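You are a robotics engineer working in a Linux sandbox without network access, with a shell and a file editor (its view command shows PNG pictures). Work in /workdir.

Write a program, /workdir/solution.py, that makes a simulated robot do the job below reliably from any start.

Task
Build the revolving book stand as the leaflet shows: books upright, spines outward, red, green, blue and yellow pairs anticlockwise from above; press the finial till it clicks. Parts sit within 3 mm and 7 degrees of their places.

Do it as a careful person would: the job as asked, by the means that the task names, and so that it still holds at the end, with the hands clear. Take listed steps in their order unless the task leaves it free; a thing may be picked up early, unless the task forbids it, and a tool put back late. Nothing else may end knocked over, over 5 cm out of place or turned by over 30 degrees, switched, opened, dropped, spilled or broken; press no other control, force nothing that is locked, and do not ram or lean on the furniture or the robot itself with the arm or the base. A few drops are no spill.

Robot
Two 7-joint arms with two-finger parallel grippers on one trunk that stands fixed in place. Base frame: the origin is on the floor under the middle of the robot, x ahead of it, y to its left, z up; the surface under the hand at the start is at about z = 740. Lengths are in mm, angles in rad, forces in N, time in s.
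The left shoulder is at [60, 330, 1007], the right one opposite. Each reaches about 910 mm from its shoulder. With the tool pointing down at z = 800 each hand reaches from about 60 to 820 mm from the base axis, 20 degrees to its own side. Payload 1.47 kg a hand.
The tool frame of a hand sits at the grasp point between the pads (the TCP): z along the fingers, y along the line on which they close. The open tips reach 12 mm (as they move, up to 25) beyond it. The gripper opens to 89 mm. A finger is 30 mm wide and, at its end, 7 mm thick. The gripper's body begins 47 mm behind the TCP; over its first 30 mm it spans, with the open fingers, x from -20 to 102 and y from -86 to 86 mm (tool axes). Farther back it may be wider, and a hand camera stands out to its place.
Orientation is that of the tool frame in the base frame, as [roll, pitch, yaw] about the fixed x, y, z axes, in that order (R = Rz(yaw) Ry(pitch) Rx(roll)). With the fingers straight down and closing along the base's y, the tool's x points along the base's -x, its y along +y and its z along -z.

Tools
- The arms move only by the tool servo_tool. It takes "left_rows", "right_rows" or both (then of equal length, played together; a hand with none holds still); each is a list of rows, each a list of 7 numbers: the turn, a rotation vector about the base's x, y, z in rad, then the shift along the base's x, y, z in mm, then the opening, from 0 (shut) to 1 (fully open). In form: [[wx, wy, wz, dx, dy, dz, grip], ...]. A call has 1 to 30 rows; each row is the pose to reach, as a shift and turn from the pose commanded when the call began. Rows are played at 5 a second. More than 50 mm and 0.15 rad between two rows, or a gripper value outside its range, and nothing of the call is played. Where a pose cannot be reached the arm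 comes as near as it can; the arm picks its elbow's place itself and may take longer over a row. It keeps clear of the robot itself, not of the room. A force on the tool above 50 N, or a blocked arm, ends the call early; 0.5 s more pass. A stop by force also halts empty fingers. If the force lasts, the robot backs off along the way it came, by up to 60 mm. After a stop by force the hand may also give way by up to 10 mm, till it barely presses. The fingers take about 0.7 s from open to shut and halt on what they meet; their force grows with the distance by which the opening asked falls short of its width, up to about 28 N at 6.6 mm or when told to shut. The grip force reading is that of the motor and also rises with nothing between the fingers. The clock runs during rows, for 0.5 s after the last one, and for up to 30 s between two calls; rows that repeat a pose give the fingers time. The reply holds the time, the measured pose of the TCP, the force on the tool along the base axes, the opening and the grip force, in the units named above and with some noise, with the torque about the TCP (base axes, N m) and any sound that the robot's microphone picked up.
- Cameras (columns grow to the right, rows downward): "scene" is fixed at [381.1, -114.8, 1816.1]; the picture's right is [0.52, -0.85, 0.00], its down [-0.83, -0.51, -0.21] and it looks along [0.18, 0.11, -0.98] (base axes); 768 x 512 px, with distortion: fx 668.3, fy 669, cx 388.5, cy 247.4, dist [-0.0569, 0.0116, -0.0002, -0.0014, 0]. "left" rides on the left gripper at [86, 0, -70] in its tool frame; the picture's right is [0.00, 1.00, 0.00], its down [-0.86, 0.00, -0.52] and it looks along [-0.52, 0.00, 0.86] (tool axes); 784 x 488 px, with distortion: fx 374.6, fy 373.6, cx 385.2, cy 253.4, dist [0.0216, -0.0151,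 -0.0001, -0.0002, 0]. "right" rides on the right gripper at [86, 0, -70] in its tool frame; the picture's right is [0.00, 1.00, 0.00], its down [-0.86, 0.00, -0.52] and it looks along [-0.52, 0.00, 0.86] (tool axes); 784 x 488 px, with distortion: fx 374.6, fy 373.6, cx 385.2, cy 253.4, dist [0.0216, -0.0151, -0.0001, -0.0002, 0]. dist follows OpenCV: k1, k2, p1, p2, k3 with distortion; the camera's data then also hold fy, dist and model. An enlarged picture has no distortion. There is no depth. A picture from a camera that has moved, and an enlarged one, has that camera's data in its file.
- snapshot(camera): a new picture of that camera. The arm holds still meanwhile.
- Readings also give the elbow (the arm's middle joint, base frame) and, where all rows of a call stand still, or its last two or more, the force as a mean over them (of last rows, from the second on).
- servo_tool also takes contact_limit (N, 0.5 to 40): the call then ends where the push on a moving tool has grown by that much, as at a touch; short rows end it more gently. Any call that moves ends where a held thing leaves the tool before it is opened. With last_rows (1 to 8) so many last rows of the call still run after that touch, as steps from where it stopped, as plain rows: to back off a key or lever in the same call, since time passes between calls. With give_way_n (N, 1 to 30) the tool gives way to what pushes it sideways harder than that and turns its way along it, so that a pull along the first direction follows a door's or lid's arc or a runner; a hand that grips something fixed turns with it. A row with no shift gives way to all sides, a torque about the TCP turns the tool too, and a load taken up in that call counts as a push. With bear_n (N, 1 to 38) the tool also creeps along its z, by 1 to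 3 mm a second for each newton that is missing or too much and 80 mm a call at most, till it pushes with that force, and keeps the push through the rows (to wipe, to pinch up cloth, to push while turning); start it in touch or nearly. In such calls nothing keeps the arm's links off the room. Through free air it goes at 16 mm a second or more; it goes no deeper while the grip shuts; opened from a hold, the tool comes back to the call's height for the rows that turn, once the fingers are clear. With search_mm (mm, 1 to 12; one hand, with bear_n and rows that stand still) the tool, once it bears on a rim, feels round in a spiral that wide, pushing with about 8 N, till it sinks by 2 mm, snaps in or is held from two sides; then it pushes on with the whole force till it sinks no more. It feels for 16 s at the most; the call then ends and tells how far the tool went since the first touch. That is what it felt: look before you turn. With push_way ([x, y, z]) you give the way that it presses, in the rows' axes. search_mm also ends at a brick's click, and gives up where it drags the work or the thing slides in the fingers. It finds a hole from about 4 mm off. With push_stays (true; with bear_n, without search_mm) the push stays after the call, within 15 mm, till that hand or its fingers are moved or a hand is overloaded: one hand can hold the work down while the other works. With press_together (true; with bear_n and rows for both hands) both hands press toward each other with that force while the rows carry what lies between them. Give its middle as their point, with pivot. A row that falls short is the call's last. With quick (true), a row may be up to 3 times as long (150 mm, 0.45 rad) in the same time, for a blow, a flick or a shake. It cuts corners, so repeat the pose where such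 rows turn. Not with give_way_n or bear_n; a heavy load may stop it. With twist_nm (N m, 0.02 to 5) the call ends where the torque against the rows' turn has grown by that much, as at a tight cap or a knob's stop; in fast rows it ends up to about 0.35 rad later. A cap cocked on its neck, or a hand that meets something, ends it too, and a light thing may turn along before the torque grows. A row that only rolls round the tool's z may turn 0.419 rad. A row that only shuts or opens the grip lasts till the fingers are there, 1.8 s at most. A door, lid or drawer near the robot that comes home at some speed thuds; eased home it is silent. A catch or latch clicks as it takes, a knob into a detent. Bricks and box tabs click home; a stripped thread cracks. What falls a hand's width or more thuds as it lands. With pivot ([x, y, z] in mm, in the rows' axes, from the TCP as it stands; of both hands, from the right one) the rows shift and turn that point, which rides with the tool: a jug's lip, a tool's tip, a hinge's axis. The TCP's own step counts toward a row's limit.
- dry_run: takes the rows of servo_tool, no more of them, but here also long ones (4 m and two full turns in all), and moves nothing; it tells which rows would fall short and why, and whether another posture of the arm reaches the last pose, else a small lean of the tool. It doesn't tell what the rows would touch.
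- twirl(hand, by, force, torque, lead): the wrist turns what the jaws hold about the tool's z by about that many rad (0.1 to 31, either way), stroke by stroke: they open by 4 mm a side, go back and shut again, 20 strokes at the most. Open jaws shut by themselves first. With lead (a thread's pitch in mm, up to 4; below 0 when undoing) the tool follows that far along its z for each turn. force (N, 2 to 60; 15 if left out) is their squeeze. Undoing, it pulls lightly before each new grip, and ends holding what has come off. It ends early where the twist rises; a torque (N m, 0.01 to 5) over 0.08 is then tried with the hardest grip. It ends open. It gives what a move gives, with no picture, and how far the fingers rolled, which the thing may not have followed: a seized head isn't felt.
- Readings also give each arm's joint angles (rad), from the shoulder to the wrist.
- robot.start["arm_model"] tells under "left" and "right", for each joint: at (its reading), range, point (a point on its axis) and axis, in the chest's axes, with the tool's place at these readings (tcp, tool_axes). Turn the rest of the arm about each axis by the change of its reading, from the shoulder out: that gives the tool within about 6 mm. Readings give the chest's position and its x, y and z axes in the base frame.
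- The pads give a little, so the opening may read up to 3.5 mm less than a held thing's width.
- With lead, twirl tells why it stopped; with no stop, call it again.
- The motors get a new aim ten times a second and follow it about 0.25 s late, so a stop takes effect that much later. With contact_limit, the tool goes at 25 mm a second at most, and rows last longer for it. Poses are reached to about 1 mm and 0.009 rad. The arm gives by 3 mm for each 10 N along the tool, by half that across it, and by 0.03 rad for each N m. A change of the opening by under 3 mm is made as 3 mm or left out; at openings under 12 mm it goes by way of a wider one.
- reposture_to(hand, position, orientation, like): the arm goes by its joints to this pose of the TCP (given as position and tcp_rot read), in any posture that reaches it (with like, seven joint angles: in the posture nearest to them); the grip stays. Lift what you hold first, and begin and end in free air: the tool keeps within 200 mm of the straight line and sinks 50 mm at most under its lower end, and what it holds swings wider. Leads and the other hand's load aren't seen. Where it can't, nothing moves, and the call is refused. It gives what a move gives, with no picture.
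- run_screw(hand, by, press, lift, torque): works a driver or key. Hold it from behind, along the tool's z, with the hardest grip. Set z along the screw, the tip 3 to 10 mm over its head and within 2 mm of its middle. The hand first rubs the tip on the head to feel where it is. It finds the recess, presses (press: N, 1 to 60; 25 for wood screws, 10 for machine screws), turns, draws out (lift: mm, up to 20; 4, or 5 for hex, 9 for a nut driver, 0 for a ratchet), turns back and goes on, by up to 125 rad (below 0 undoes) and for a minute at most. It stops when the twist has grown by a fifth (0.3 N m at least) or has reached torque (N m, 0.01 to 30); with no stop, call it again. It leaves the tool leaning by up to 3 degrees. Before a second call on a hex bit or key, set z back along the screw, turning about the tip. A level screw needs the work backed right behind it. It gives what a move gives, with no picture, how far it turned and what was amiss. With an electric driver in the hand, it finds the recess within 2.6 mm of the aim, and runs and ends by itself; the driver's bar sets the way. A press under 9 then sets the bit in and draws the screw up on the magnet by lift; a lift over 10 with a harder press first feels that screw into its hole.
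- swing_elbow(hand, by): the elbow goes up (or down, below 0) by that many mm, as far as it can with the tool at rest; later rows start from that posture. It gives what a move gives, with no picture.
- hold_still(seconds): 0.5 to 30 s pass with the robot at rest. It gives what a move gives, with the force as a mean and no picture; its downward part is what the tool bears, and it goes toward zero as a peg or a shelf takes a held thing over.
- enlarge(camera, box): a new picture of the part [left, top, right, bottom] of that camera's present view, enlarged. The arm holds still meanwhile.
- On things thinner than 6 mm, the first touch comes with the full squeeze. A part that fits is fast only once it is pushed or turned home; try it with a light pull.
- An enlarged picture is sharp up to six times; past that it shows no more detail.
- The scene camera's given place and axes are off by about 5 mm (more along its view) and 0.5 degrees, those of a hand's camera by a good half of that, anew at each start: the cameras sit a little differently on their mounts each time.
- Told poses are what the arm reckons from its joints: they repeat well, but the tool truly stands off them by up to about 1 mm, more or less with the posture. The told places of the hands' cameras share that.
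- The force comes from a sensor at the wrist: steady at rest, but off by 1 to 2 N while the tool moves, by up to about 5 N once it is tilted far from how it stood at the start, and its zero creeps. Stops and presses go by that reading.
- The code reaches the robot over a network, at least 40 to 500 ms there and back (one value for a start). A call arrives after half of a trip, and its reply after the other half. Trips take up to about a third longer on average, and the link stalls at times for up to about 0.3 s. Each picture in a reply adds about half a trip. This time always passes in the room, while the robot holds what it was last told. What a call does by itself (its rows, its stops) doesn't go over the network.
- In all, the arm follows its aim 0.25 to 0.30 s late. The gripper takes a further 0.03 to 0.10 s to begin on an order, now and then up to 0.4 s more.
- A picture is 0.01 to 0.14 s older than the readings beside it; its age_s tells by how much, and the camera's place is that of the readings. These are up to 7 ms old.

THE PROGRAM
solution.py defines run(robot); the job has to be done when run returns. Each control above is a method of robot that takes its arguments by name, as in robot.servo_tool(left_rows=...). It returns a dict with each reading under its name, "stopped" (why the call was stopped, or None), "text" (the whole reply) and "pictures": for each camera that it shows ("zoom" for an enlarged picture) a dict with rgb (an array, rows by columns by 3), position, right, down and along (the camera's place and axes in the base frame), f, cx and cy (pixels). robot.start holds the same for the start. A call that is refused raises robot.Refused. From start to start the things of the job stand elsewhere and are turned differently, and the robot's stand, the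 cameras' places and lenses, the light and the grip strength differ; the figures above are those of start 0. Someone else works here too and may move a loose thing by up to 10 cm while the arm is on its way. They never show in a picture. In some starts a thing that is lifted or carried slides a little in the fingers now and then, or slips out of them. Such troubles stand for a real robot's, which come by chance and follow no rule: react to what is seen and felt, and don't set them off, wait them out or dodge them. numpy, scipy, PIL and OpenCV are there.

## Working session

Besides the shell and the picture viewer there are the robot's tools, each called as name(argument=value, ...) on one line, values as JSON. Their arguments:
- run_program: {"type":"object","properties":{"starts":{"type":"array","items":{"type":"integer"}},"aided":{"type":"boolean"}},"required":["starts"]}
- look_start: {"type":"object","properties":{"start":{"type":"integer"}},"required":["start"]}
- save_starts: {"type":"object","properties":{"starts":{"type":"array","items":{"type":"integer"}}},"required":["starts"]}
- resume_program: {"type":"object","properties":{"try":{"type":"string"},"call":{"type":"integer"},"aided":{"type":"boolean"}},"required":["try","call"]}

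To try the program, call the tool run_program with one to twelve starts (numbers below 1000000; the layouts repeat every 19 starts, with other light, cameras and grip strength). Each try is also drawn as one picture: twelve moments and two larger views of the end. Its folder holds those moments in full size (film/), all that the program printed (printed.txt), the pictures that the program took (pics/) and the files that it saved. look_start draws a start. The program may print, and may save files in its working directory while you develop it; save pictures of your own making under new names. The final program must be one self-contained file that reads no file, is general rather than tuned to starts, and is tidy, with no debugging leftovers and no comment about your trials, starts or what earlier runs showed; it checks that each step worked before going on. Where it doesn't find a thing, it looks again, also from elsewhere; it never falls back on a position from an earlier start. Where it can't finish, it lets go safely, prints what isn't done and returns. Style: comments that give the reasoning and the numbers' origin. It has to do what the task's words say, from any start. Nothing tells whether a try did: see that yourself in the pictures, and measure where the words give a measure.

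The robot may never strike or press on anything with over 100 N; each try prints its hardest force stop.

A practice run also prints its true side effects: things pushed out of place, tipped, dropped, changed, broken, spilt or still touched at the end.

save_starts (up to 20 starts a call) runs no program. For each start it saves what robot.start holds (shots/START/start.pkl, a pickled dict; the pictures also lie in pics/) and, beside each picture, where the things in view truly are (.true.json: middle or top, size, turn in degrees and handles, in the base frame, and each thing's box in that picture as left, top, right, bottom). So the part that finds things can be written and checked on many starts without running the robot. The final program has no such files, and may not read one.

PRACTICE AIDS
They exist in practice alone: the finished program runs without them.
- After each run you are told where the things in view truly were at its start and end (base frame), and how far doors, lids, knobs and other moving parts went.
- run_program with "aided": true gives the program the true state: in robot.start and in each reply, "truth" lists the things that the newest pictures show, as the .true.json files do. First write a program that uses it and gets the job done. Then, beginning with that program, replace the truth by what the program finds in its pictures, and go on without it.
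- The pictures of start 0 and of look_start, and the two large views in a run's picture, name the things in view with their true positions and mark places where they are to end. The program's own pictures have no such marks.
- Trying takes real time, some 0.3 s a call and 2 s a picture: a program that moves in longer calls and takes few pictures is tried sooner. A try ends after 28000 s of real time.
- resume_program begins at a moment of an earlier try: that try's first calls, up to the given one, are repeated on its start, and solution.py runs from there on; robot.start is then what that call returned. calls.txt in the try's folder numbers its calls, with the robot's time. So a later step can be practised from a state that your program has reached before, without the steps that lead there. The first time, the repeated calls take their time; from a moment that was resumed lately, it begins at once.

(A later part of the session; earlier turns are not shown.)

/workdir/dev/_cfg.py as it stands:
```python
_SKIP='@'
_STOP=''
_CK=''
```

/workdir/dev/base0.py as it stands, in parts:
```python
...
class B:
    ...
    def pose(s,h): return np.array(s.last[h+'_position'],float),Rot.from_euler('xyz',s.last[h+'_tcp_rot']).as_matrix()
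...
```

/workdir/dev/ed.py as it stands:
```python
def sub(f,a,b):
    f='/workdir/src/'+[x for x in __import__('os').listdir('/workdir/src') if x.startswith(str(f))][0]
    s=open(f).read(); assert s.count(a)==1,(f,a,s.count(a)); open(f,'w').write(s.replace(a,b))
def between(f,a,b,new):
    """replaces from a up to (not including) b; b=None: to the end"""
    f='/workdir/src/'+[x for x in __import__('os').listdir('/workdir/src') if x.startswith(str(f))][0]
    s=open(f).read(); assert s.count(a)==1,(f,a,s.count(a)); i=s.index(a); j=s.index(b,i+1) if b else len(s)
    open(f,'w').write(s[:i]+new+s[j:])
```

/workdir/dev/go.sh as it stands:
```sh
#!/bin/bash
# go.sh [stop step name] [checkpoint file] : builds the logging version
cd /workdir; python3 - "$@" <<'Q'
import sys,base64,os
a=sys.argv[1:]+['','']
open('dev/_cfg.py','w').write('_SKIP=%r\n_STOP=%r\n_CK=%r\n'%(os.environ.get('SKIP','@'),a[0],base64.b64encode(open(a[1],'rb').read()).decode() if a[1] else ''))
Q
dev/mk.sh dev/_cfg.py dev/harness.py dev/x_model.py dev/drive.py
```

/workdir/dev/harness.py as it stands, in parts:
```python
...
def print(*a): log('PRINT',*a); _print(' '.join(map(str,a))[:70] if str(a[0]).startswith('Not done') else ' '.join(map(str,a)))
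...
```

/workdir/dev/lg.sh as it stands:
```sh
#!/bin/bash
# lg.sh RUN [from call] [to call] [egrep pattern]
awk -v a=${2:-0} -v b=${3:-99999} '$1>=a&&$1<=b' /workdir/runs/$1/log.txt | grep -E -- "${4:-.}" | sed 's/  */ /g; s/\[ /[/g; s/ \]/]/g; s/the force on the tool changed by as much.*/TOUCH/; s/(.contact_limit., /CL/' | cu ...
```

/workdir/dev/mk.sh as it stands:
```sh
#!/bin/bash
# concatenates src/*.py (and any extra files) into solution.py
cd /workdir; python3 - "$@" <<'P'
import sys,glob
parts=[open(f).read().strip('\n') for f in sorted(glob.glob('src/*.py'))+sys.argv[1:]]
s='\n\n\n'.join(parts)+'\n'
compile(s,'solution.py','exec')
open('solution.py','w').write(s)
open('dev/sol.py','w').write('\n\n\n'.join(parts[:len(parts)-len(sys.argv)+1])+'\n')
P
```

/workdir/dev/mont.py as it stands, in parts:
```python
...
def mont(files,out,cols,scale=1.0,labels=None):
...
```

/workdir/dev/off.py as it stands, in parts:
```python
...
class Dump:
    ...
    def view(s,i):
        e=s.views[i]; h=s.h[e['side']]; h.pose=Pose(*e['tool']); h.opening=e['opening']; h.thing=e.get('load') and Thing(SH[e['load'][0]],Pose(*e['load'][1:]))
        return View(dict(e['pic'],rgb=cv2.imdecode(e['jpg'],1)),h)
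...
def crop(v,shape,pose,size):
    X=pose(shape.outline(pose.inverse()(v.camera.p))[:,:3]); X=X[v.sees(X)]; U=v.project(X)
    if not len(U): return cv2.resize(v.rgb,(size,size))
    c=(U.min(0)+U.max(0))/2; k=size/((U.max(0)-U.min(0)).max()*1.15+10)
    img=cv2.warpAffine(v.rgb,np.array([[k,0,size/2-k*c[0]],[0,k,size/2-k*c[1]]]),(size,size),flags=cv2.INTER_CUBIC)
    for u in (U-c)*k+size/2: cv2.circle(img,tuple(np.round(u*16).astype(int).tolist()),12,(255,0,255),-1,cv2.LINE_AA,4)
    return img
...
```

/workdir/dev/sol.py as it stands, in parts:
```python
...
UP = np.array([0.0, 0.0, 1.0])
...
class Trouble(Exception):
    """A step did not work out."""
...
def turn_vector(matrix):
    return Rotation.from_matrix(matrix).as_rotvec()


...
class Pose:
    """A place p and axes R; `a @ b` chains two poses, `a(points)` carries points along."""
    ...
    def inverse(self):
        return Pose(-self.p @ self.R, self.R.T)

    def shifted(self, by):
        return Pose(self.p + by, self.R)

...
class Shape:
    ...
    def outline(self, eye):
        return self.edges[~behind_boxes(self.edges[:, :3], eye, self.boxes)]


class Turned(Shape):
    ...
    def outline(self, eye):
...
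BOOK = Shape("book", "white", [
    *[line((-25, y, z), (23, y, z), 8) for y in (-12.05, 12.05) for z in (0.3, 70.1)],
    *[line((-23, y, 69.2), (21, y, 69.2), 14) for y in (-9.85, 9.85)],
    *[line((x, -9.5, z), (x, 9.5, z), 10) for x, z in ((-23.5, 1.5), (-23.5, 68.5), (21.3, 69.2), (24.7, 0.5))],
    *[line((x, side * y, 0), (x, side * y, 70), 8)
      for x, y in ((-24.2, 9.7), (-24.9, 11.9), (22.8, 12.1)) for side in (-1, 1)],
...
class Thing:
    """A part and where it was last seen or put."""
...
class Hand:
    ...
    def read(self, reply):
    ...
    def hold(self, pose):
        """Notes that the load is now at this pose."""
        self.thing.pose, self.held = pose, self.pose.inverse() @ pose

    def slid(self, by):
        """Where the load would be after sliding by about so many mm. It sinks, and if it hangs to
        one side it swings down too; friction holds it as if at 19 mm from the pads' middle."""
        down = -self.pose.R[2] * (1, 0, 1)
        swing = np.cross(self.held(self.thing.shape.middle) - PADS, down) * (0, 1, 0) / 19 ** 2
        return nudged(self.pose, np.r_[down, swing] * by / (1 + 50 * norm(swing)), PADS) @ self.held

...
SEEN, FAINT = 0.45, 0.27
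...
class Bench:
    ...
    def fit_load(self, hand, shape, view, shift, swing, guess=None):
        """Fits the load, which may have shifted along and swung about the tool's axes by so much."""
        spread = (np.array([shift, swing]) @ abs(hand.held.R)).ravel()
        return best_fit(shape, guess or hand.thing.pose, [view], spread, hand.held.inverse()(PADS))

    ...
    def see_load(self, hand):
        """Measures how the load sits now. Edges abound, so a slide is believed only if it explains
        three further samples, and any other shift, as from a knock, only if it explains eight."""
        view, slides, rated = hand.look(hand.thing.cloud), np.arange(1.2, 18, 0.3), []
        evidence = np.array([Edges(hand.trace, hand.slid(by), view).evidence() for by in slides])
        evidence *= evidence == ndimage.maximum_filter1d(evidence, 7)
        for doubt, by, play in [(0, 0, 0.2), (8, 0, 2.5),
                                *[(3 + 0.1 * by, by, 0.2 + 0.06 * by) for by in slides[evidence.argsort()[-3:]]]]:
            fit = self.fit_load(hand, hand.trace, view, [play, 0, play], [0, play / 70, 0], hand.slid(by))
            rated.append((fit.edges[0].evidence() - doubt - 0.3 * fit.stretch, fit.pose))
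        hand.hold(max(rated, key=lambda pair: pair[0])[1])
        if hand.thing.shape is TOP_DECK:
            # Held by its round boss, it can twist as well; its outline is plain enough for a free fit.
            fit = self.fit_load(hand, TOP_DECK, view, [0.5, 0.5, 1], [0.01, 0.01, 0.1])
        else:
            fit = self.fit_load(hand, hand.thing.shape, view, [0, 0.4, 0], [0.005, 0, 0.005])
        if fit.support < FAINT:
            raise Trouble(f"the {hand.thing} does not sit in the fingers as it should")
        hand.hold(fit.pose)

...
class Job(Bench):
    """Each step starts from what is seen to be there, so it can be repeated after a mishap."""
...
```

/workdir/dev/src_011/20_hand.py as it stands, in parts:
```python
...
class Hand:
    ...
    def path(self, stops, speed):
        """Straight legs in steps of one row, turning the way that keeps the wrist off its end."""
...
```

```bash
cd /workdir/dev && cat > t_sl2.py <<'E'
from off import *
cases=[('040_start139',503,3.4),('040_start139',685,10.5),('041_start154',527,9.2),('047_start167',459,11.6),('061_start211',569,8.7),('061_start211',576,8.7),('061_start212',506,23.9),('040_start146',458,0),('047_start166',512,-.4),('054_start195',417,-2.1),('055_start208',619,1.6),('041_start148',586,2.8),('047_start164',477,0),('047_start164',463,2.3),('041_start151',395,-1.8),('055_start200',587,-1.2)]
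out=[];lab=[]
for run,k,err in cases:
    D=Dump(run); f=D.fits[k]; v=D.view(f['views'][0]); h=D.h['right']; h.__class__=Hand
    h.thing=Thing(BOOK,Pose(*f['pose'])); h.hold(h.thing.pose); b=Job.__new__(Job)
    t0=time.time()
    F=[b.fit_load(h,BOOK,v,[2,.6,2],[.005,.04,.005],h.slid(by)) for by in range(-10,21,5)]
    fit=max(F,key=lambda f:f.support); held=h.pose.inverse()@fit.pose
    print(run,k,'err',err,'was %.2f'%f['support'],np.array([x.support for x in F]),(held.p-h.held.p).round(1),np.degrees(turn_vector(held.R@h.held.R.T)).round(1),'%.1fs'%(time.time()-t0))
    if len(out)<14: out+=[crop(v,BOOK,h.thing.pose,300),crop(v,BOOK,fit.pose,300)]; lab+=[run[-3:]+' old','new']
mont(out,'a.png',6,1,lab)
E
python3 t_sl2.py
```

```text
040_start139 503 err 3.4 was 0.56 [0.71 0.71 0.85 0.85 0.86 0.64 0.45] [-0.5 -0.2  2.7] [-0.2  3.  -0.1] 0.7s
040_start139 685 err 10.5 was 0.44 [0.74 0.48 0.44 0.47 0.63 0.63 0.56] [0.6 0.2 3.5] [ 0.3 -7.4 -0.2] 0.7s
041_start154 527 err 9.2 was 0.46 [0.45 0.47 0.45 0.51 0.65 0.64 0.63] [11.1  0.3  3.5] [ 0.1  8.8 -0.2] 0.7s
047_start167 459 err 11.6 was 0.46 [0.49 0.62 0.62 0.61 0.61 0.7  0.5 ] [-3.1  1.  10.5] [ 0.2 -0.4  0. ] 0.6s
061_start211 569 err 8.7 was 0.57 [0.72 0.65 0.57 0.57 0.49 0.38 0.52] [ 2.3 -0.   1.3] [ 0.1  7.9 -0.2] 0.6s
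061_start211 576 err 8.7 was 0.50 [0.46 0.61 0.49 0.5  0.44 0.45 0.54] [3.8 0.2 0.6] [-0.1  8.7 -0.2] 0.6s
061_start212 506 err 23.9 was 0.52 [0.54 0.53 0.53 0.53 0.53 0.72 0.87] [ 6.3 -0.4 18.4] [ 0.3  8.2 -0.1] 0.7s
040_start146 458 err 0 was 0.57 [0.85 0.84 0.86 0.8  0.85 0.81 0.78] [-1.5 -0.2 -0. ] [0.1 0.4 0.1] 0.7s
047_start166 512 err -0.4 was 0.59 [0.87 0.87 0.87 0.87 0.79 0.86 0.78] [-1.  -0.2 -0.5] [0.1 0.5 0. ] 0.7s
054_start195 417 err -2.1 was 0.59 [0.76 0.76 0.69 0.81 0.85 0.62 0.59] [ 3.5 -0.6 -1.9] [ 0.7  3.5 -0.3] 0.6s
055_start208 619 err 1.6 was 0.54 [0.88 0.73 0.74 0.73 0.63 0.53 0.59] [0.  0.2 1.6] [ 0.4  3.6 -0. ] 0.6s
041_start148 586 err 2.8 was 0.59 [0.61 0.71 0.85 0.86 0.86 0.86 0.62] [-2.5 -0.5  3.2] [ 0.4 -2.1  0.1] 0.7s
047_start164 477 err 0 was 0.58 [0.79 0.79 0.78 0.8  0.79 0.64 0.56] [-0.8  0.2  3.1] [ 0.2  0.7 -0. ] 0.7s
047_start164 463 err 2.3 was 0.65 [0.82 0.81 0.85 0.87 0.81 0.81 0.62] [-0.9  0.1  3.4] [ 0.2  1.1 -0.1] 0.7s
041_start151 395 err -1.8 was 0.65 [0.78 0.81 0.81 0.77 0.82 0.82 0.61] [ 2.5 -0.3  0.3] [0.2 3.5 0.1] 0.6s
055_start200 587 err -1.2 was 0.65 [0.71 0.74 0.8  0.79 0.78 0.58 0.64] [2.3 0.3 1.2] [-0.2  2.   0.1] 0.7s
```

View /workdir/dev/a.png

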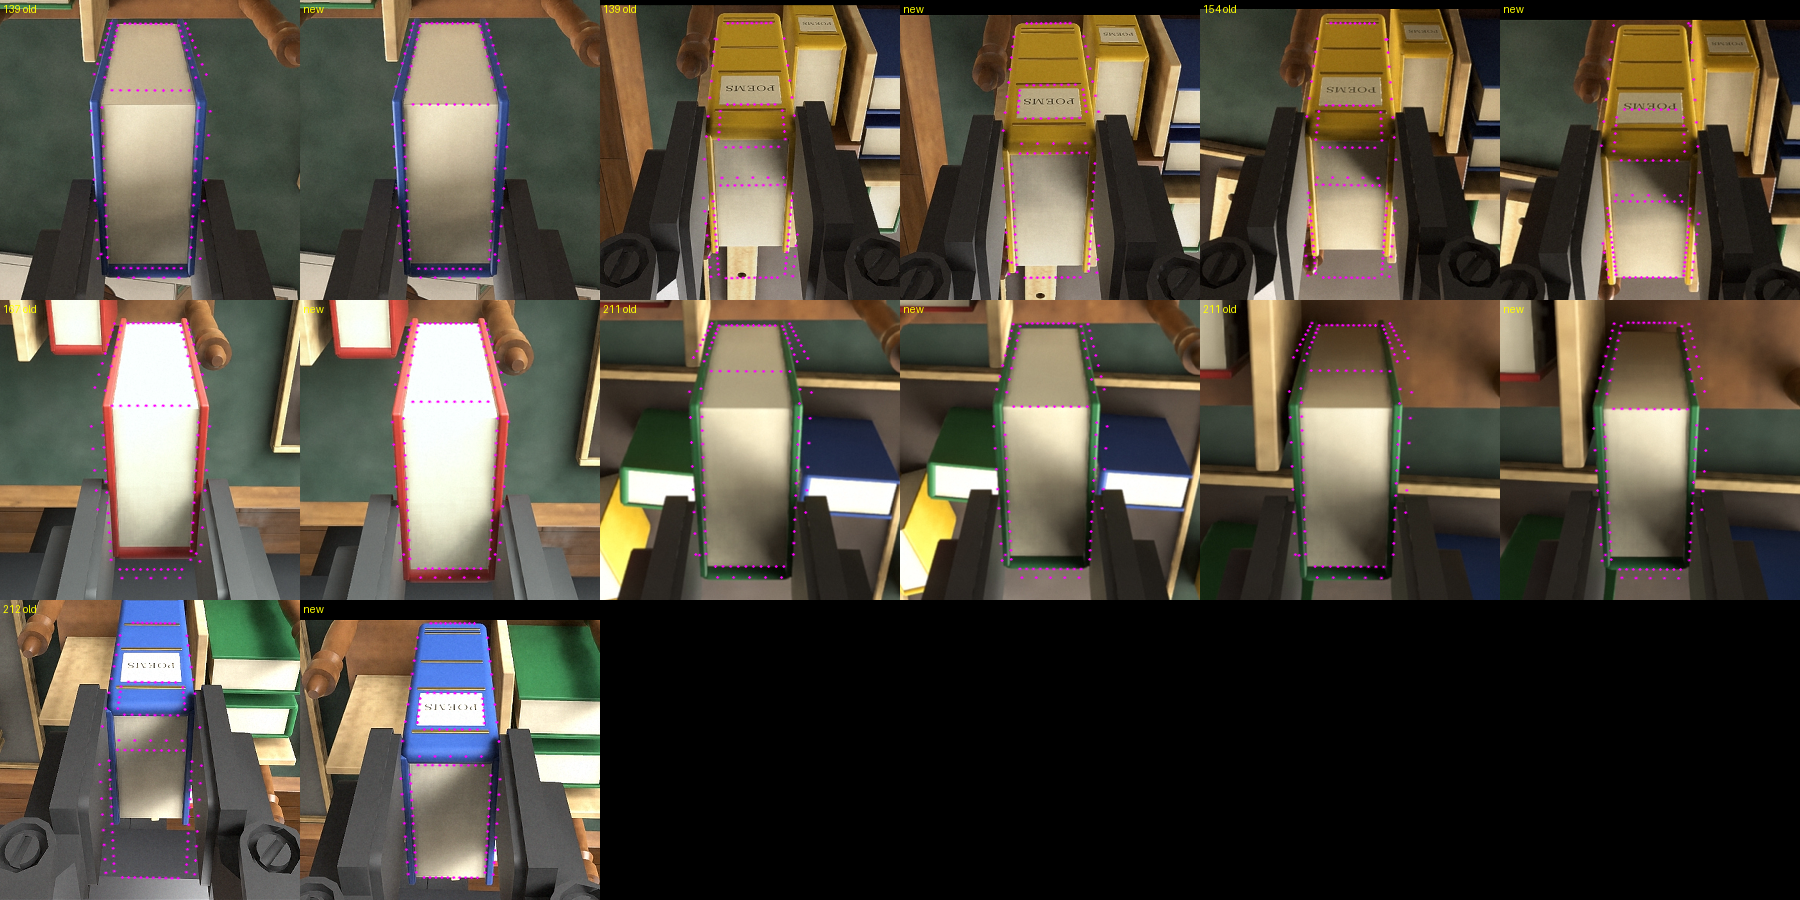

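```bash
cd /workdir/dev && python3 - <<'E'
s=open('t_sl2.py').read()
s=s.replace("F=[b.fit_load(h,BOOK,v,[2,.6,2],[.005,.04,.005],h.slid(by)) for by in range(-10,21,5)]",
"est=h.thing.pose; h.hold(Pose(*D.fits[k-5]['guess'])); F=[b.fit_load(h,BOOK,v,[1.5,.4,2],[.005,.03,.005],h.slid(by).shifted(-UP*sink)) for by in (0,5,10) for sink in (0,4,8,12,16)]; h0=h.held; h.hold(est)")
s=s.replace("np.array([x.support for x in F]),","'best %.2f #%d'%(fit.support,F.index(fit)),'total',(held.p-h0.p).round(1),np.degrees(turn_vector(held.R@h0.R.T))[1].round(1),'vs old',")
s=s.replace("('061_start211',576,8.7),","")
open('t_sl2.py','w').write(s)
E
python3 t_sl2.py
```

```text
040_start139 503 err 3.4 was 0.56 best 0.86 #3 total [-5.5 -0.1  8.7] -1.6 vs old [ 0.9 -0.2  4.6] [-0.   4.7 -0.4] 1.0s
040_start139 685 err 10.5 was 0.44 best 0.90 #9 total [ 3.1 -0.3 13.1] -0.4 vs old [-2.3 -0.2 10.3] [-0.1 -6.  -0.2] 1.1s
041_start154 527 err 9.2 was 0.46 best 0.88 #3 total [ 2.5 -0.1 14.9] 0.3 vs old [-4.6  0.4 10.7] [ 0.  -6.5  0.3] 1.1s
047_start167 459 err 11.6 was 0.46 best 0.81 #4 total [-5.6  0.2 12.3] -0.6 vs old [-2.9  1.  10.9] [ 0.2  1.8 -0. ] 1.1s
061_start211 569 err 8.7 was 0.57 best 0.90 #4 total [-8.1  0.1 17.2] -1.2 vs old [-0.2 -0.9  9.6] [ 0.1  9.1 -0.3] 1.1s
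061_start212 506 err 23.9 was 0.52 best 0.88 #4 total [ 6.  -0.3 12.5] 1.3 vs old [ 6.2 -0.4 18.5] [ 0.2  8.1 -0.1] 1.1s
040_start146 458 err 0 was 0.57 best 0.85 #2 total [-1.5 -0.6  0. ] 0.5 vs old [-1.5 -0.1  0.1] [ 0.1  0.5 -0. ] 1.1s
047_start166 512 err -0.4 was 0.59 best 0.86 #0 total [-1.  -0.7 -0.5] 0.5 vs old [-1.  -0.1 -0.5] [ 0.1  0.5 -0.1] 1.1s
054_start195 417 err -2.1 was 0.59 best 0.87 #0 total [ 0.1 -0.1 -0.2] 0.1 vs old [ 3.6 -0.9 -2.2] [ 0.9  3.4 -0.1] 1.1s
055_start208 619 err 1.6 was 0.54 best 0.88 #1 total [-3.8 -0.4  4.6] -0.1 vs old [-0.   0.1  1.7] [0.4 3.7 0.1] 1.1s
041_start148 586 err 2.8 was 0.59 best 0.90 #12 total [-3.3 -0.4  3.8] -3.8 vs old [-3.  -0.4  4.1] [ 0.4 -3.8  0.1] 1.1s
047_start164 477 err 0 was 0.58 best 0.80 #3 total [-1.2 -0.2  5.4] 3.1 vs old [-1.1 -0.2  5.4] [0.2 3.2 0.2] 1.1s
047_start164 463 err 2.3 was 0.65 best 0.88 #2 total [-3.4  0.   4.9] 0.4 vs old [-0.5 -0.   3.3] [0.4 3.1 0.1] 1.1s
041_start151 395 err -1.8 was 0.65 best 0.82 #12 total [ 0.  -0.   1.8] 1.2 vs old [ 2.4 -0.4  0.4] [0.3 3.4 0.1] 1.1s
055_start200 587 err -1.2 was 0.65 best 0.81 #1 total [-2.9  0.   3.9] -2.6 vs old [2.4 0.5 1.2] [-0.3  2.1  0. ] 1.1s
```

```bash
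cd /workdir && cat > /tmp/e.py <<'E'
import sys; sys.path.insert(0,'/workdir/dev')
from ed import *
sub('30','''        hand.hold(max(rated, key=lambda pair: pair[0])[1])
''','''        sunk = [hand.slid(by).shifted(-UP * sink) for by in (0, 5, 10) for sink in (0, 4, 8, 12, 16)]
        hand.hold(max(rated, key=lambda pair: pair[0])[1])
''')
sub('30','''        if fit.support < FAINT:
            raise Trouble(f"the {hand.thing} does not sit in the fingers''','''        if hand.thing.shape is BOOK and fit.support < 0.65:
            # A book that sinks without swinging can mislead its trace, but not its whole outline.
            fit = max(fit, *(self.fit_load(hand, BOOK, view, [1.5, 0.4, 2], [0.005, 0.03, 0.005], guess)
                             for guess in sunk), key=lambda fit: fit.support)
        if fit.support < FAINT:
            raise Trouble(f"the {hand.thing} does not sit in the fingers''')
E
python3 /tmp/e.py; W=170 dev/lg.sh 061_start210 0 275 'RESTOCK|PRINT'; W=170 dev/lg.sh 061_start212 640 720 'RESTOCK|PRINT|LOWER|PICK'
```

```text
16 31 RESTOCK missing [] 3 post [323. -506. 752.] 0; post [322. -450. 752.] 0; post [321. -337. 752.] 0; post [322. -393. 752.] -0; yellow book [382. -445. 748.] -145; ye
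35 73 RESTOCK missing [] 3 finial [563. -102. 750.] 180 up [-0.99 -0. -0.11]; bearing ring [482. 19. 749.] -0; partition [316. 14. 751.] 94; partition [356. 15. 750.] 94;
51 117 RESTOCK missing [('partition', None)] 3 finial [560. -104. 755.] 170 up [-0.99 -0. -0.11]; bearing ring [479. 15. 748.] 0; partition [353. 11. 749.] 94; partition 
156 306 RESTOCK missing [] 3 post [326. -505. 751.] 0; post [325. -449. 751.] -0; post [324. -337. 751.] 0; post [324. -393. 751.] 0; yellow book [384. -444. 747.] -146; 
246 462 PRINT partition 4, attempt 1: no partition is in sight
254 477 RESTOCK missing [] 3 partition [311. 7. 748.] 94; post [326. -505. 751.] 0; post [325. -449. 751.] -0; post [324. -337. 751.] 0; post [324. -393. 751.] 0; yellow 
650 1048 PRINT blue book 1, attempt 1: the blue book met something on its way down
656 1064 LOWER blue book None [399.33 -479.47 763.86] 740.00
670 1087 RESTOCK missing [] 3 blue book [605. -237. 748.] 177; yellow book [548. -479. 740.] -130; yellow book [469. -290. 748.] 100; blue book [399. -479. 764.] -104; fi
675 1096 PICK blue book [396.57 -491.46 740.] yaw -104.21 lean [0. -0.] up [0. -0. 1.] bottom 740.00 grasp [391.78 -510.36 816.92] yaw -104.21 lean [-0. 0.] w 24.00 room 
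684 1109 PRINT blue book 1, attempt 2: the blue book slipped out of the fingers
693 1124 RESTOCK missing [] 3 blue book [480. -386. 761.] 143 up [0.02 -1. -0.01]; blue book [605. -237. 748.] 177; yellow book [548. -479. 740.] -130; yellow book [469. 
698 1146 PICK blue book [605.07 -237.69 748.] yaw 178.13 lean [-0. -0.] up [-0. -0. 1.] bottom 748.00 grasp [585.58 -237.05 824.92] yaw 178.13 lean [0. 0.] w 24.00 room 1
718 1178 LOWER blue book None [587.55 -61.58 780.99] 781.19
```

```bash
cd /workdir && dev/go.sh && python3 dev/lint.py | grep -v " top$"; cp -r src keep/src_065
```

```text
unused top []
unused methods []
unused attrs set()
[]
```

run_program(starts=[221,222,223,224,225,226,227,228,229,230,231,232])

```text
start 221: the program ran to its end; ended at 1716 s after 929 calls; force stops 0; side effects: none; picture: runs/065_start221/film.png
truly, at the start (base frame, mm): weighted foot middle [602.0, -36.0, 818.0], turned 57.0 degrees; bearing ring middle [576.0, 130.0, 752.0], turned -56.0 degrees; lower deck middle [624.0, 293.0, 795.0], turned -92.0 degrees; top deck middle [458.0, 298.0, 759.0], turned -92.0 degrees; partition middle [406.0, 152.0, 792.0], turned -92.0 degrees; turned post middle [430.0, -191.0, 799.0], turned -90.0 degrees; miniature book middle [591.0, -260.0, 783.0], turned -75.0 degrees; miniature book middle [471.0, -303.0, 783.0], turned -168.0 degrees; partition middle [448.0, 150.0, 792.0], turned -92.0 degrees; turned post middle [430.0, -247.0, 799.0], turned -90.0 degrees; miniature book middle [478.0, -198.0, 783.0], turned 89.0 degrees; miniature book middle [369.0, -328.0, 775.0], turned 174.0 degrees; partition middle [490.0, 149.0, 792.0], turned -92.0 degrees; turned post middle [430.0, -303.0, 799.0],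 turned -90.0 degrees; miniature book middle [591.0, -314.0, 783.0], turned 101.0 degrees; miniature book middle [605.0, -188.0, 783.0], turned -92.0 degrees
truly, at the end (base frame, mm): weighted foot middle [521.0, -54.0, 818.0], turned 59.0 degrees; lower deck middle [521.0, -54.0, 813.0], turned -89.0 degrees; top deck middle [521.0, -55.0, 873.0], turned -89.0 degrees; partition middle [477.0, -41.0, 815.0], turned 1.0 degrees; turned post middle [457.0, -120.0, 821.0], turned 158.0 degrees; miniature book middle [477.0, -62.0, 816.0], turned -89.0 degrees; miniature book middle [477.0, -94.0, 816.0], turned -89.0 degrees; turned post middle [584.0, 12.0, 821.0], turned -89.0 degrees; partition middle [534.0, -11.0, 815.0], turned 92.0 degrees; miniature book middle [565.0, -13.0, 816.0], turned 91.0 degrees; turned post middle [455.0, 10.0, 821.0], turned 70.0 degrees; miniature book middle [481.0, -11.0, 816.0], turned -179.0 degrees; miniature book middle [512.0, -9.0, 816.0], turned -179.0 degrees; finial middle [521.0, -54.0, 900.0], turned -110.0 degrees
blue book 1, attempt 1: the blue book slipped out of the fingers
the finial, attempt 1: the finial slipped out of the fingers

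start 222: the program ran to its end; ended at 1190 s after 841 calls; force stops 0; side effects: none; picture: runs/065_start222/film.png
truly, at the start (base frame, mm): weighted foot middle [550.0, -133.0, 818.0], turned 36.0 degrees; bearing ring middle [652.0, 14.0, 752.0], turned 97.0 degrees; lower deck middle [668.0, 193.0, 795.0], turned -90.0 degrees; top deck middle [502.0, 193.0, 759.0], turned -90.0 degrees; partition middle [455.0, 45.0, 792.0], turned -90.0 degrees; turned post middle [477.0, -291.0, 799.0], turned -90.0 degrees; miniature book middle [652.0, -347.0, 783.0], turned -87.0 degrees; miniature book middle [745.0, -426.0, 775.0], turned -161.0 degrees; partition middle [497.0, 45.0, 792.0], turned -90.0 degrees; turned post middle [477.0, -347.0, 799.0], turned -90.0 degrees; miniature book middle [525.0, -291.0, 783.0], turned -42.0 degrees; miniature book middle [610.0, -431.0, 783.0], turned -67.0 degrees; partition middle [539.0, 45.0, 792.0], turned -90.0 degrees; turned post middle [476.0, -403.0, 799.0], turned -90.0 degrees; miniature book middle [522.0, -458.0, 783.0], turned 77.0 degrees; miniature book middle [652.0, -289.0, 783.0], turned -92.0 degrees
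truly, at the end (base frame, mm): weighted foot middle [480.0, -117.0, 818.0], turned 35.0 degrees; bearing ring middle [481.0, -117.0, 762.0], turned 98.0 degrees; lower deck middle [480.0, -117.0, 813.0], turned -88.0 degrees; top deck middle [480.0, -118.0, 873.0], turned -88.0 degrees; partition middle [436.0, -105.0, 815.0], turned 2.0 degrees; miniature book middle [521.0, -161.0, 816.0], turned 2.0 degrees; miniature book middle [489.0, -161.0, 816.0], turned 2.0 degrees; partition middle [492.0, -73.0, 815.0], turned 92.0 degrees; turned post middle [547.0, -180.0, 821.0], turned -111.0 degrees; partition middle [468.0, -161.0, 815.0], turned -88.0 degrees; turned post middle [417.0, -184.0, 821.0], turned 159.0 degrees; finial middle [480.0, -117.0, 900.0], turned 105.0 degrees

start 223: the program ran to its end; ended at 2065 s after 1252 calls; force stops 0; side effects: none; picture: runs/065_start223/film.png
truly, at the start (base frame, mm): weighted foot middle [476.0, -157.0, 818.0], turned 88.0 degrees; bearing ring middle [568.0, 13.0, 752.0], turned 88.0 degrees; lower deck middle [568.0, 193.0, 795.0], turned -90.0 degrees; top deck middle [402.0, 193.0, 759.0], turned -90.0 degrees; partition middle [355.0, 45.0, 792.0], turned -90.0 degrees; turned post middle [380.0, -291.0, 799.0], turned -90.0 degrees; miniature book middle [553.0, -330.0, 783.0], turned 101.0 degrees; miniature book middle [354.0, -539.0, 775.0], turned -159.0 degrees; partition middle [397.0, 45.0, 792.0], turned -90.0 degrees; turned post middle [380.0, -347.0, 799.0], turned -90.0 degrees; miniature book middle [463.0, -288.0, 783.0], turned -94.0 degrees; miniature book middle [645.0, -452.0, 775.0], turned 7.0 degrees; partition middle [439.0, 45.0, 792.0], turned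 -90.0 degrees; turned post middle [380.0, -403.0, 799.0], turned -90.0 degrees; miniature book middle [502.0, -467.0, 783.0], turned -90.0 degrees; miniature book middle [555.0, -288.0, 783.0], turned -92.0 degrees
truly, at the end (base frame, mm): lower deck middle [461.0, -129.0, 813.0], turned -88.0 degrees; top deck middle [461.0, -129.0, 873.0], turned -88.0 degrees; turned post middle [393.0, -67.0, 821.0], turned 47.0 degrees; miniature book middle [418.0, -170.0, 816.0], turned -88.0 degrees; miniature book middle [417.0, -138.0, 816.0], turned -88.0 degrees; turned post middle [399.0, -196.0, 821.0], turned 107.0 degrees; miniature book middle [502.0, -172.0, 816.0], turned 2.0 degrees; miniature book middle [471.0, -174.0, 816.0], turned 2.0 degrees; partition middle [417.0, -117.0, 815.0], turned 2.0 degrees; turned post middle [528.0, -192.0, 821.0], turned -110.0 degrees; partition middle [449.0, -173.0, 815.0], turned -88.0 degrees; finial middle [461.0, -129.0, 900.0], turned -42.0 degrees; book board middle [475.0, -375.0, 749.0], turned -90.0 degrees; polishing cloth middle [604.0, -684.0, 767.0], its own corners [[589.0, -669.0, 741.0], [626.0, -777.0, 748.0], [628.0, -625.0, 792.0], [626.0, -566.0, 741.0]], 19% lying open
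the lower deck, attempt 1: no finial is in sight
post 1, attempt 1: the post slipped out of the fingers
post 1, attempt 2: the post slipped out of the fingers
red book 2, attempt 1: the red book slipped out of the fingers
green book 2, attempt 1: the green book slipped out of the fingers
yellow book 2, attempt 1: the yellow book slipped out of the fingers

start 224: the program ran to its end; ended at 1326 s after 931 calls; force stops 0; side effects: none; picture: runs/065_start224/film.png
truly, at the start (base frame, mm): weighted foot middle [532.0, -87.0, 818.0], turned -48.0 degrees; bearing ring middle [540.0, 115.0, 752.0], turned -92.0 degrees; lower deck middle [568.0, 263.0, 795.0], turned -92.0 degrees; top deck middle [402.0, 268.0, 759.0], turned -92.0 degrees; partition middle [350.0, 122.0, 792.0], turned -92.0 degrees; turned post middle [380.0, -241.0, 799.0], turned -90.0 degrees; miniature book middle [555.0, -296.0, 783.0], turned -87.0 degrees; miniature book middle [318.0, -341.0, 775.0], turned 165.0 degrees; partition middle [392.0, 120.0, 792.0], turned -92.0 degrees; turned post middle [380.0, -297.0, 799.0], turned -90.0 degrees; miniature book middle [463.0, -238.0, 783.0], turned -94.0 degrees; miniature book middle [652.0, -341.0, 775.0], turned -119.0 degrees; partition middle [434.0, 119.0, 792.0], turned -92.0 degrees; turned post middle [380.0, -353.0, 799.0], turned -90.0 degrees; miniature book middle [463.0, -412.0, 783.0], turned -88.0 degrees; miniature book middle [555.0, -238.0, 783.0], turned -92.0 degrees
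truly, at the end (base frame, mm): lower deck middle [520.0, -69.0, 813.0], turned -88.0 degrees; top deck middle [521.0, -69.0, 873.0], turned -88.0 degrees; partition middle [565.0, -80.0, 815.0], turned 2.0 degrees; turned post middle [587.0, -131.0, 821.0], turned -134.0 degrees; miniature book middle [477.0, -110.0, 816.0], turned -88.0 degrees; miniature book middle [476.0, -78.0, 816.0], turned -88.0 degrees; partition middle [476.0, -57.0, 815.0], turned 2.0 degrees; turned post middle [458.0, -135.0, 821.0], turned -141.0 degrees; turned post middle [583.0, -2.0, 821.0], turned -66.0 degrees; miniature book middle [564.0, -28.0, 816.0], turned 92.0 degrees; miniature book middle [566.0, -60.0, 816.0], turned 92.0 degrees; turned post middle [454.0, -6.0, 821.0], turned 70.0 degrees; miniature book middle [479.0, -25.0, 816.0], turned -178.0 degrees; finial middle [520.0, -69.0, 900.0], turned -171.0 degrees; polishing cloth middle [604.0, -635.0, 767.0], its own corners [[588.0, -620.0, 741.0], [626.0, -727.0, 748.0], [627.0, -575.0, 792.0], [626.0, -517.0, 741.0]], 19% lying open; book board middle [475.0, -325.0, 749.0], turned -90.0 degrees
post 4, attempt 1: the post slipped out of the fingers
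post 4, attempt 2: the post does not sit in its place
blue book 2, attempt 1: the blue book slipped out of the fingers

start 225: the program ran to its end; ended at 1321 s after 850 calls; force stops 0; side effects: none; picture: runs/065_start225/film.png
truly, at the start (base frame, mm): weighted foot middle [476.0, -55.0, 818.0], turned -173.0 degrees; bearing ring middle [598.0, 49.0, 744.0], turned -99.0 degrees; lower deck middle [569.0, 294.0, 795.0], turned -90.0 degrees; top deck middle [403.0, 294.0, 759.0], turned -90.0 degrees; partition middle [357.0, 145.0, 792.0], turned -90.0 degrees; turned post middle [380.0, -191.0, 799.0], turned -90.0 degrees; miniature book middle [555.0, -246.0, 783.0], turned -87.0 degrees; miniature book middle [435.0, -311.0, 783.0], turned 92.0 degrees; partition middle [399.0, 146.0, 792.0], turned -90.0 degrees; turned post middle [380.0, -247.0, 799.0], turned -90.0 degrees; miniature book middle [463.0, -188.0, 783.0], turned -94.0 degrees; miniature book middle [491.0, -422.0, 775.0], turned -63.0 degrees; partition middle [441.0, 146.0, 792.0], turned -90.0 degrees; turned post middle [380.0, -303.0, 799.0], turned -90.0 degrees; miniature book middle [543.0, -355.0, 783.0], turned 162.0 degrees; miniature book middle [539.0, -191.0, 783.0], turned -79.0 degrees
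truly, at the end (base frame, mm): lower deck middle [479.0, -40.0, 813.0], turned -90.0 degrees; top deck middle [479.0, -40.0, 873.0], turned -90.0 degrees; partition middle [435.0, -26.0, 815.0], turned 0.0 degrees; turned post middle [544.0, 25.0, 821.0], turned -89.0 degrees; miniature book middle [435.0, -81.0, 816.0], turned -90.0 degrees; miniature book middle [435.0, -47.0, 816.0], turned -90.0 degrees; partition middle [523.0, -53.0, 815.0], turned 0.0 degrees; turned post middle [544.0, -104.0, 821.0], turned -112.0 degrees; turned post middle [414.0, -105.0, 821.0], turned 147.0 degrees; miniature book middle [525.0, -31.0, 816.0], turned 90.0 degrees; miniature book middle [524.0, 0.0, 816.0], turned 90.0 degrees; turned post middle [414.0, 25.0, 821.0], turned 158.0 degrees; miniature book middle [471.0, 4.0, 816.0], turned 180.0 degrees; miniature book middle [438.0, 4.0, 816.0], turned -180.0 degrees; finial middle [479.0, -40.0, 900.0], turned 1.0 degrees; polishing cloth middle [604.0, -585.0, 767.0], its own corners [[588.0, -570.0, 741.0], [626.0, -677.0, 748.0], [627.0, -525.0, 792.0], [626.0, -467.0, 741.0]], 19% lying open
post 3, attempt 1: the post slipped out of the fingers

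start 226: the program ran to its end; ended at 1965 s after 1147 calls; force stops 0; side effects: none; picture: runs/065_start226/film.png
truly, at the start (base frame, mm): weighted foot middle [490.0, -96.0, 818.0], turned -80.0 degrees; bearing ring middle [579.0, 103.0, 752.0], turned 172.0 degrees; lower deck middle [568.0, 243.0, 795.0], turned -90.0 degrees; top deck middle [402.0, 243.0, 759.0], turned -90.0 degrees; partition middle [355.0, 95.0, 792.0], turned -90.0 degrees; turned post middle [380.0, -241.0, 799.0], turned -90.0 degrees; miniature book middle [555.0, -296.0, 783.0], turned -87.0 degrees; miniature book middle [351.0, -483.0, 775.0], turned 37.0 degrees; partition middle [397.0, 95.0, 792.0], turned -90.0 degrees; turned post middle [380.0, -297.0, 799.0], turned -90.0 degrees; miniature book middle [421.0, -234.0, 783.0], turned 165.0 degrees; miniature book middle [652.0, -335.0, 775.0], turned 27.0 degrees; partition middle [439.0, 95.0, 792.0], turned -90.0 degrees; turned post middle [380.0, -353.0, 799.0], turned -90.0 degrees; miniature book middle [540.0, -482.0, 775.0], turned -34.0 degrees; miniature book middle [555.0, -238.0, 783.0], turned -92.0 degrees
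truly, at the end (base frame, mm): lower deck middle [537.0, -42.0, 813.0], turned -89.0 degrees; top deck middle [537.0, -42.0, 873.0], turned -89.0 degrees; miniature book middle [493.0, -82.0, 816.0], turned -90.0 degrees; miniature book middle [493.0, -50.0, 816.0], turned -89.0 degrees; turned post middle [471.0, 22.0, 821.0], turned 93.0 degrees; turned post middle [473.0, -108.0, 821.0], turned -107.0 degrees; finial middle [537.0, -42.0, 900.0], turned 173.0 degrees; polishing cloth middle [604.0, -635.0, 767.0], its own corners [[588.0, -620.0, 741.0], [626.0, -727.0, 748.0], [627.0, -575.0, 792.0], [626.0, -517.0, 741.0]], 19% lying open; book board middle [475.0, -325.0, 749.0], turned -90.0 degrees
green book 2, attempt 1: the green book slipped out of the fingers
green book 2, attempt 2: the post is not where it was seen
green book 2, attempt 3: the post does not sit in its place
green book 2, attempt 4: the book is not where it was seen
blue book 2, attempt 1: the fingers met something on their way to the blue book
yellow book 1, attempt 1: the yellow book slipped out of the fingers

start 227: the program ran to its end; ended at 1281 s after 847 calls; force stops 0; side effects: none; picture: runs/065_start227/film.png
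truly, at the start (base frame, mm): weighted foot middle [515.0, -93.0, 818.0], turned 106.0 degrees; bearing ring middle [526.0, 115.0, 752.0], turned 73.0 degrees; lower deck middle [568.0, 243.0, 795.0], turned -90.0 degrees; top deck middle [402.0, 243.0, 759.0], turned -90.0 degrees; partition middle [355.0, 95.0, 792.0], turned -90.0 degrees; turned post middle [380.0, -241.0, 799.0], turned -90.0 degrees; miniature book middle [543.0, -308.0, 783.0], turned -11.0 degrees; miniature book middle [558.0, -372.0, 783.0], turned -1.0 degrees; partition middle [397.0, 95.0, 792.0], turned -90.0 degrees; turned post middle [380.0, -297.0, 799.0], turned -90.0 degrees; miniature book middle [463.0, -238.0, 783.0], turned -94.0 degrees; miniature book middle [540.0, -481.0, 775.0], turned -94.0 degrees; partition middle [439.0, 95.0, 792.0], turned -90.0 degrees; turned post middle [380.0, -353.0, 799.0], turned -90.0 degrees; miniature book middle [466.0, -481.0, 775.0], turned 119.0 degrees; miniature book middle [555.0, -238.0, 783.0], turned -92.0 degrees
truly, at the end (base frame, mm): lower deck middle [509.0, -81.0, 813.0], turned 92.0 degrees; top deck middle [509.0, -81.0, 873.0], turned -88.0 degrees; partition middle [497.0, -125.0, 815.0], turned -89.0 degrees; turned post middle [576.0, -144.0, 821.0], turned -134.0 degrees; partition middle [466.0, -68.0, 815.0], turned 2.0 degrees; miniature book middle [550.0, -125.0, 816.0], turned 1.0 degrees; miniature book middle [518.0, -126.0, 816.0], turned 1.0 degrees; turned post middle [443.0, -17.0, 821.0], turned 70.0 degrees; finial middle [509.0, -81.0, 900.0], turned -85.0 degrees; polishing cloth middle [604.0, -634.0, 767.0], its own corners [[589.0, -619.0, 741.0], [626.0, -727.0, 748.0], [628.0, -575.0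, 792.0], [626.0, -516.0, 741.0]], 19% lying open; book board middle [475.0, -325.0, 749.0], turned -90.0 degrees
the lower deck, attempt 1: the finial is not where it was seen
the lower deck, attempt 2: the lower deck slipped out of the fingers

start 228: the program ran to its end; ended at 1449 s after 908 calls; force stops 0; side effects: none; picture: runs/065_start228/film.png
truly, at the start (base frame, mm): weighted foot middle [565.0, -20.0, 818.0], turned 164.0 degrees; bearing ring middle [703.0, 57.0, 744.0], turned -129.0 degrees; lower deck middle [668.0, 306.0, 795.0], turned -93.0 degrees; top deck middle [502.0, 314.0, 759.0], turned -93.0 degrees; partition middle [448.0, 168.0, 792.0], turned -93.0 degrees; turned post middle [480.0, -191.0, 799.0], turned -90.0 degrees; miniature book middle [655.0, -246.0, 783.0], turned -87.0 degrees; miniature book middle [753.0, -347.0, 775.0], turned -32.0 degrees; partition middle [490.0, 166.0, 792.0], turned -93.0 degrees; turned post middle [480.0, -247.0, 799.0], turned -90.0 degrees; miniature book middle [537.0, -184.0, 783.0], turned 145.0 degrees; miniature book middle [574.0, -415.0, 775.0], turned 85.0 degrees; partition middle [532.0, 164.0, 792.0], turned -93.0 degrees; turned post middle [480.0, -303.0, 799.0], turned -90.0 degrees; miniature book middle [537.0, -303.0, 783.0], turned 77.0 degrees; miniature book middle [655.0, -188.0, 783.0], turned -92.0 degrees
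truly, at the end (base frame, mm): lower deck middle [497.0, -27.0, 813.0], turned -88.0 degrees; top deck middle [497.0, -27.0, 873.0], turned -88.0 degrees; partition middle [541.0, -39.0, 815.0], turned 2.0 degrees; turned post middle [434.0, -93.0, 821.0], turned 91.0 degrees; turned post middle [560.0, 40.0, 821.0], turned -43.0 degrees; miniature book middle [541.0, 14.0, 816.0], turned 92.0 degrees; miniature book middle [541.0, -18.0, 816.0], turned 91.0 degrees; turned post middle [563.0, -90.0, 821.0], turned -111.0 degrees; finial middle [497.0, -27.0, 900.0], turned 174.0 degrees
the foot, attempt 1: the foot is not where it was seen
yellow book 1, attempt 1: the yellow book slipped out of the fingers

start 229: the program ran to its end; ended at 2302 s after 1292 calls; force stops 0; side effects: none; picture: runs/065_start229/film.png
truly, at the start (base frame, mm): weighted foot middle [374.0, -179.0, 818.0], turned 20.0 degrees; bearing ring middle [479.0, 15.0, 752.0], turned -72.0 degrees; lower deck middle [513.0, 170.0, 795.0], turned -86.0 degrees; top deck middle [347.0, 158.0, 759.0], turned -86.0 degrees; partition middle [311.0, 7.0, 792.0], turned -86.0 degrees; turned post middle [322.0, -337.0, 799.0], turned -89.0 degrees; miniature book middle [498.0, -389.0, 783.0], turned -86.0 degrees; miniature book middle [604.0, -557.0, 775.0], turned -155.0 degrees; partition middle [353.0, 10.0, 792.0], turned -86.0 degrees; turned post middle [323.0, -393.0, 799.0], turned -89.0 degrees; miniature book middle [370.0, -334.0, 783.0], turned 35.0 degrees; miniature book middle [285.0, -589.0, 775.0], turned -111.0 degrees; partition middle [395.0, 13.0, 792.0], turned -86.0 degrees; turned post middle [324.0, -449.0, 799.0], turned -89.0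 degrees; miniature book middle [477.0, -490.0, 783.0], turned 45.0 degrees; miniature book middle [497.0, -331.0, 783.0], turned -91.0 degrees
truly, at the end (base frame, mm): weighted foot middle [376.0, -172.0, 818.0], turned 19.0 degrees; lower deck middle [376.0, -172.0, 813.0], turned -82.0 degrees; top deck middle [376.0, -173.0, 873.0], turned -82.0 degrees; partition middle [331.0, -165.0, 815.0], turned -172.0 degrees; turned post middle [449.0, -228.0, 821.0], turned -127.0 degrees; miniature book middle [336.0, -217.0, 816.0], turned -83.0 degrees; miniature book middle [333.0, -185.0, 816.0], turned -83.0 degrees; partition middle [384.0, -128.0, 815.0], turned 98.0 degrees; turned post middle [432.0, -99.0, 821.0], turned -59.0 degrees; miniature book middle [421.0, -211.0, 816.0], turned 8.0 degrees; miniature book middle [390.0, -215.0, 816.0], turned 7.0 degrees; partition middle [369.0, -218.0, 815.0], turned -82.0 degrees; turned post middle [303.0, -116.0, 821.0], turned 54.0 degrees; miniature book middle [419.0, -158.0, 816.0], turned 98.0 degrees; miniature book middle [415.0, -126.0, 816.0], turned 98.0 degrees; partition middle [421.0, -180.0, 815.0], turned 8.0 degrees
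partition 2, attempt 1: the partition slipped out of the fingers
green book 2, attempt 1: the green book does not go down onto the deck
green book 2, attempt 2: the green book slipped out of the fingers
green book 2, attempt 3: the green book slipped out of the fingers
green book 2, attempt 4: the green book cannot be got ready

start 230: the program ran to its end; ended at 1222 s after 847 calls; force stops 0; side effects: none; picture: runs/065_start230/film.png
truly, at the start (base frame, mm): weighted foot middle [488.0, -44.0, 818.0], turned 7.0 degrees; bearing ring middle [524.0, 178.0, 752.0], turned 60.0 degrees; lower deck middle [518.0, 293.0, 795.0], turned -90.0 degrees; top deck middle [352.0, 293.0, 759.0], turned -90.0 degrees; partition middle [305.0, 145.0, 792.0], turned -90.0 degrees; turned post middle [349.0, -175.0, 799.0], turned -102.0 degrees; miniature book middle [509.0, -265.0, 783.0], turned -99.0 degrees; miniature book middle [377.0, -434.0, 775.0], turned 89.0 degrees; partition middle [347.0, 145.0, 792.0], turned -90.0 degrees; turned post middle [338.0, -230.0, 799.0], turned -102.0 degrees; miniature book middle [431.0, -189.0, 783.0], turned -106.0 degrees; miniature book middle [485.0, -379.0, 783.0], turned -98.0 degrees; partition middle [389.0, 145.0, 792.0], turned -90.0 degrees; turned post middle [326.0, -285.0, 799.0], turned -102.0 degrees; miniature book middle [377.0, -311.0, 783.0], turned -44.0 degrees; miniature book middle [521.0, -208.0, 783.0], turned -104.0 degrees
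truly, at the end (base frame, mm): weighted foot middle [488.0, -44.0, 818.0], turned 7.0 degrees; bearing ring middle [488.0, -44.0, 762.0], turned 56.0 degrees; lower deck middle [488.0, -44.0, 813.0], turned -89.0 degrees; top deck middle [489.0, -44.0, 873.0], turned -89.0 degrees; partition middle [475.0, -87.0, 815.0], turned -89.0 degrees; turned post middle [422.0, 20.0, 821.0], turned 25.0 degrees; miniature book middle [444.0, -84.0, 816.0], turned -89.0 degrees; miniature book middle [443.0, -52.0, 816.0], turned -89.0 degrees; partition middle [445.0, -31.0, 815.0], turned 1.0 degrees; miniature book middle [529.0, -88.0, 816.0], turned 1.0 degrees; miniature book middle [497.0, -88.0, 816.0], turned 1.0 degrees; partition middle [501.0, 0.0, 815.0], turned 91.0 degrees; turned post middle [424.0, -110.0, 821.0], turned 55.0 degrees; miniature book middle [532.0, -3.0, 816.0], turned 91.0 degrees; miniature book middle [533.0, -35.0, 816.0], turned 91.0 degrees; partition middle [532.0, -57.0, 815.0], turned 1.0 degrees
post 1, attempt 1: the post slipped out of the fingers

start 231: the program ran to its end; ended at 1510 s after 973 calls; force stops 0; side effects: none; picture: runs/065_start231/film.png
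truly, at the start (base frame, mm): weighted foot middle [517.0, -57.0, 818.0], turned -95.0 degrees; bearing ring middle [605.0, 69.0, 752.0], turned 31.0 degrees; lower deck middle [621.0, 208.0, 795.0], turned -90.0 degrees; top deck middle [452.0, 243.0, 759.0], turned -90.0 degrees; partition middle [405.0, 95.0, 792.0], turned -90.0 degrees; turned post middle [430.0, -241.0, 799.0], turned -90.0 degrees; miniature book middle [574.0, -300.0, 783.0], turned 53.0 degrees; miniature book middle [484.0, -350.0, 783.0], turned -105.0 degrees; partition middle [447.0, 95.0, 792.0], turned -90.0 degrees; turned post middle [430.0, -297.0, 799.0], turned -90.0 degrees; miniature book middle [513.0, -238.0, 783.0], turned -94.0 degrees; miniature book middle [605.0, -412.0, 783.0], turned -86.0 degrees; partition middle [489.0, 95.0, 792.0], turned -90.0 degrees; turned post middle [430.0, -353.0, 799.0], turned -90.0 degrees; miniature book middle [398.0, -480.0, 775.0], turned -14.0 degrees; miniature book middle [605.0, -238.0, 783.0], turned -92.0 degrees
truly, at the end (base frame, mm): weighted foot middle [519.0, -72.0, 818.0], turned -97.0 degrees; bearing ring middle [519.0, -72.0, 762.0], turned 31.0 degrees; lower deck middle [519.0, -72.0, 813.0], turned -89.0 degrees; top deck middle [519.0, -72.0, 873.0], turned -89.0 degrees; turned post middle [455.0, -138.0, 821.0], turned -79.0 degrees; miniature book middle [475.0, -80.0, 816.0], turned -89.0 degrees; miniature book middle [474.0, -112.0, 816.0], turned -89.0 degrees; turned post middle [585.0, -136.0, 821.0], turned -135.0 degrees; miniature book middle [560.0, -115.0, 816.0], turned 1.0 degrees; miniature book middle [527.0, -116.0, 816.0], turned 1.0 degrees; partition middle [506.0, -116.0, 815.0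], turned -89.0 degrees; partition middle [476.0, -59.0, 815.0], turned 1.0 degrees; turned post middle [453.0, -8.0, 821.0], turned 165.0 degrees; finial middle [519.0, -72.0, 900.0], turned 91.0 degrees
post 3, attempt 1: the post slipped out of the fingers
yellow book 1, attempt 1: the yellow book slipped out of the fingers

start 232: the program ran to its end; ended at 2064 s after 1191 calls; force stops 0; side effects: none; picture: runs/065_start232/film.png
truly, at the start (base frame, mm): weighted foot middle [490.0, -143.0, 818.0], turned -19.0 degrees; bearing ring middle [468.0, 72.0, 752.0], turned -146.0 degrees; lower deck middle [515.0, 195.0, 795.0], turned -92.0 degrees; top deck middle [349.0, 200.0, 759.0], turned -92.0 degrees; partition middle [298.0, 54.0, 792.0], turned -92.0 degrees; turned post middle [330.0, -291.0, 799.0], turned -90.0 degrees; miniature book middle [505.0, -346.0, 783.0], turned -87.0 degrees; miniature book middle [584.0, -463.0, 775.0], turned 162.0 degrees; partition middle [340.0, 53.0, 792.0], turned -92.0 degrees; turned post middle [330.0, -347.0, 799.0], turned -90.0 degrees; miniature book middle [413.0, -288.0, 783.0], turned -94.0 degrees; miniature book middle [352.0, -539.0, 775.0], turned -153.0 degrees; partition middle [382.0, 51.0, 792.0], turned -92.0 degrees; turned post middle [330.0, -403.0, 799.0], turned -90.0 degrees; miniature book middle [413.0, -462.0, 783.0], turned -88.0 degrees; miniature book middle [505.0, -288.0, 783.0], turned -92.0 degrees
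truly, at the end (base frame, mm): weighted foot middle [406.0, -141.0, 818.0], turned -21.0 degrees; bearing ring middle [406.0, -141.0, 762.0], turned -136.0 degrees; lower deck middle [406.0, -141.0, 813.0], turned -88.0 degrees; top deck middle [406.0, -141.0, 873.0], turned -88.0 degrees; turned post middle [473.0, -204.0, 821.0], turned -134.0 degrees; miniature book middle [362.0, -150.0, 816.0], turned -89.0 degrees; miniature book middle [363.0, -182.0, 816.0], turned -89.0 degrees; turned post middle [343.0, -208.0, 821.0], turned -65.0 degrees; miniature book middle [416.0, -185.0, 816.0], turned 1.0 degrees; partition middle [419.0, -97.0, 815.0], turned 92.0 degrees; turned post middle [470.0, -74.0, 821.0], turned -66.0 degrees; miniature book middle [451.0, -100.0, 816.0], turned 91.0 degrees; partition middle [363.0, -128.0, 815.0], turned 1.0 degrees; turned post middle [340.0, -77.0, 821.0], turned -156.0 degrees; miniature book middle [397.0, -96.0, 816.0], turned -178.0 degrees; miniature book middle [364.0, -97.0, 816.0], turned -178.0 degrees
the lower deck, attempt 1: the finial slipped out of the fingers
post 3, attempt 1: the post slipped out of the fingers
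post 4, attempt 1: the right arm fell short of its aim
post 4, attempt 2: the right arm fell short of its aim
post 4, attempt 3: the right arm fell short of its aim
post 4, attempt 4: the right arm fell short of its aim
post 4, attempt 5: the right arm fell short of its aim
post 4, attempt 6: the right arm fell short of its aim
```

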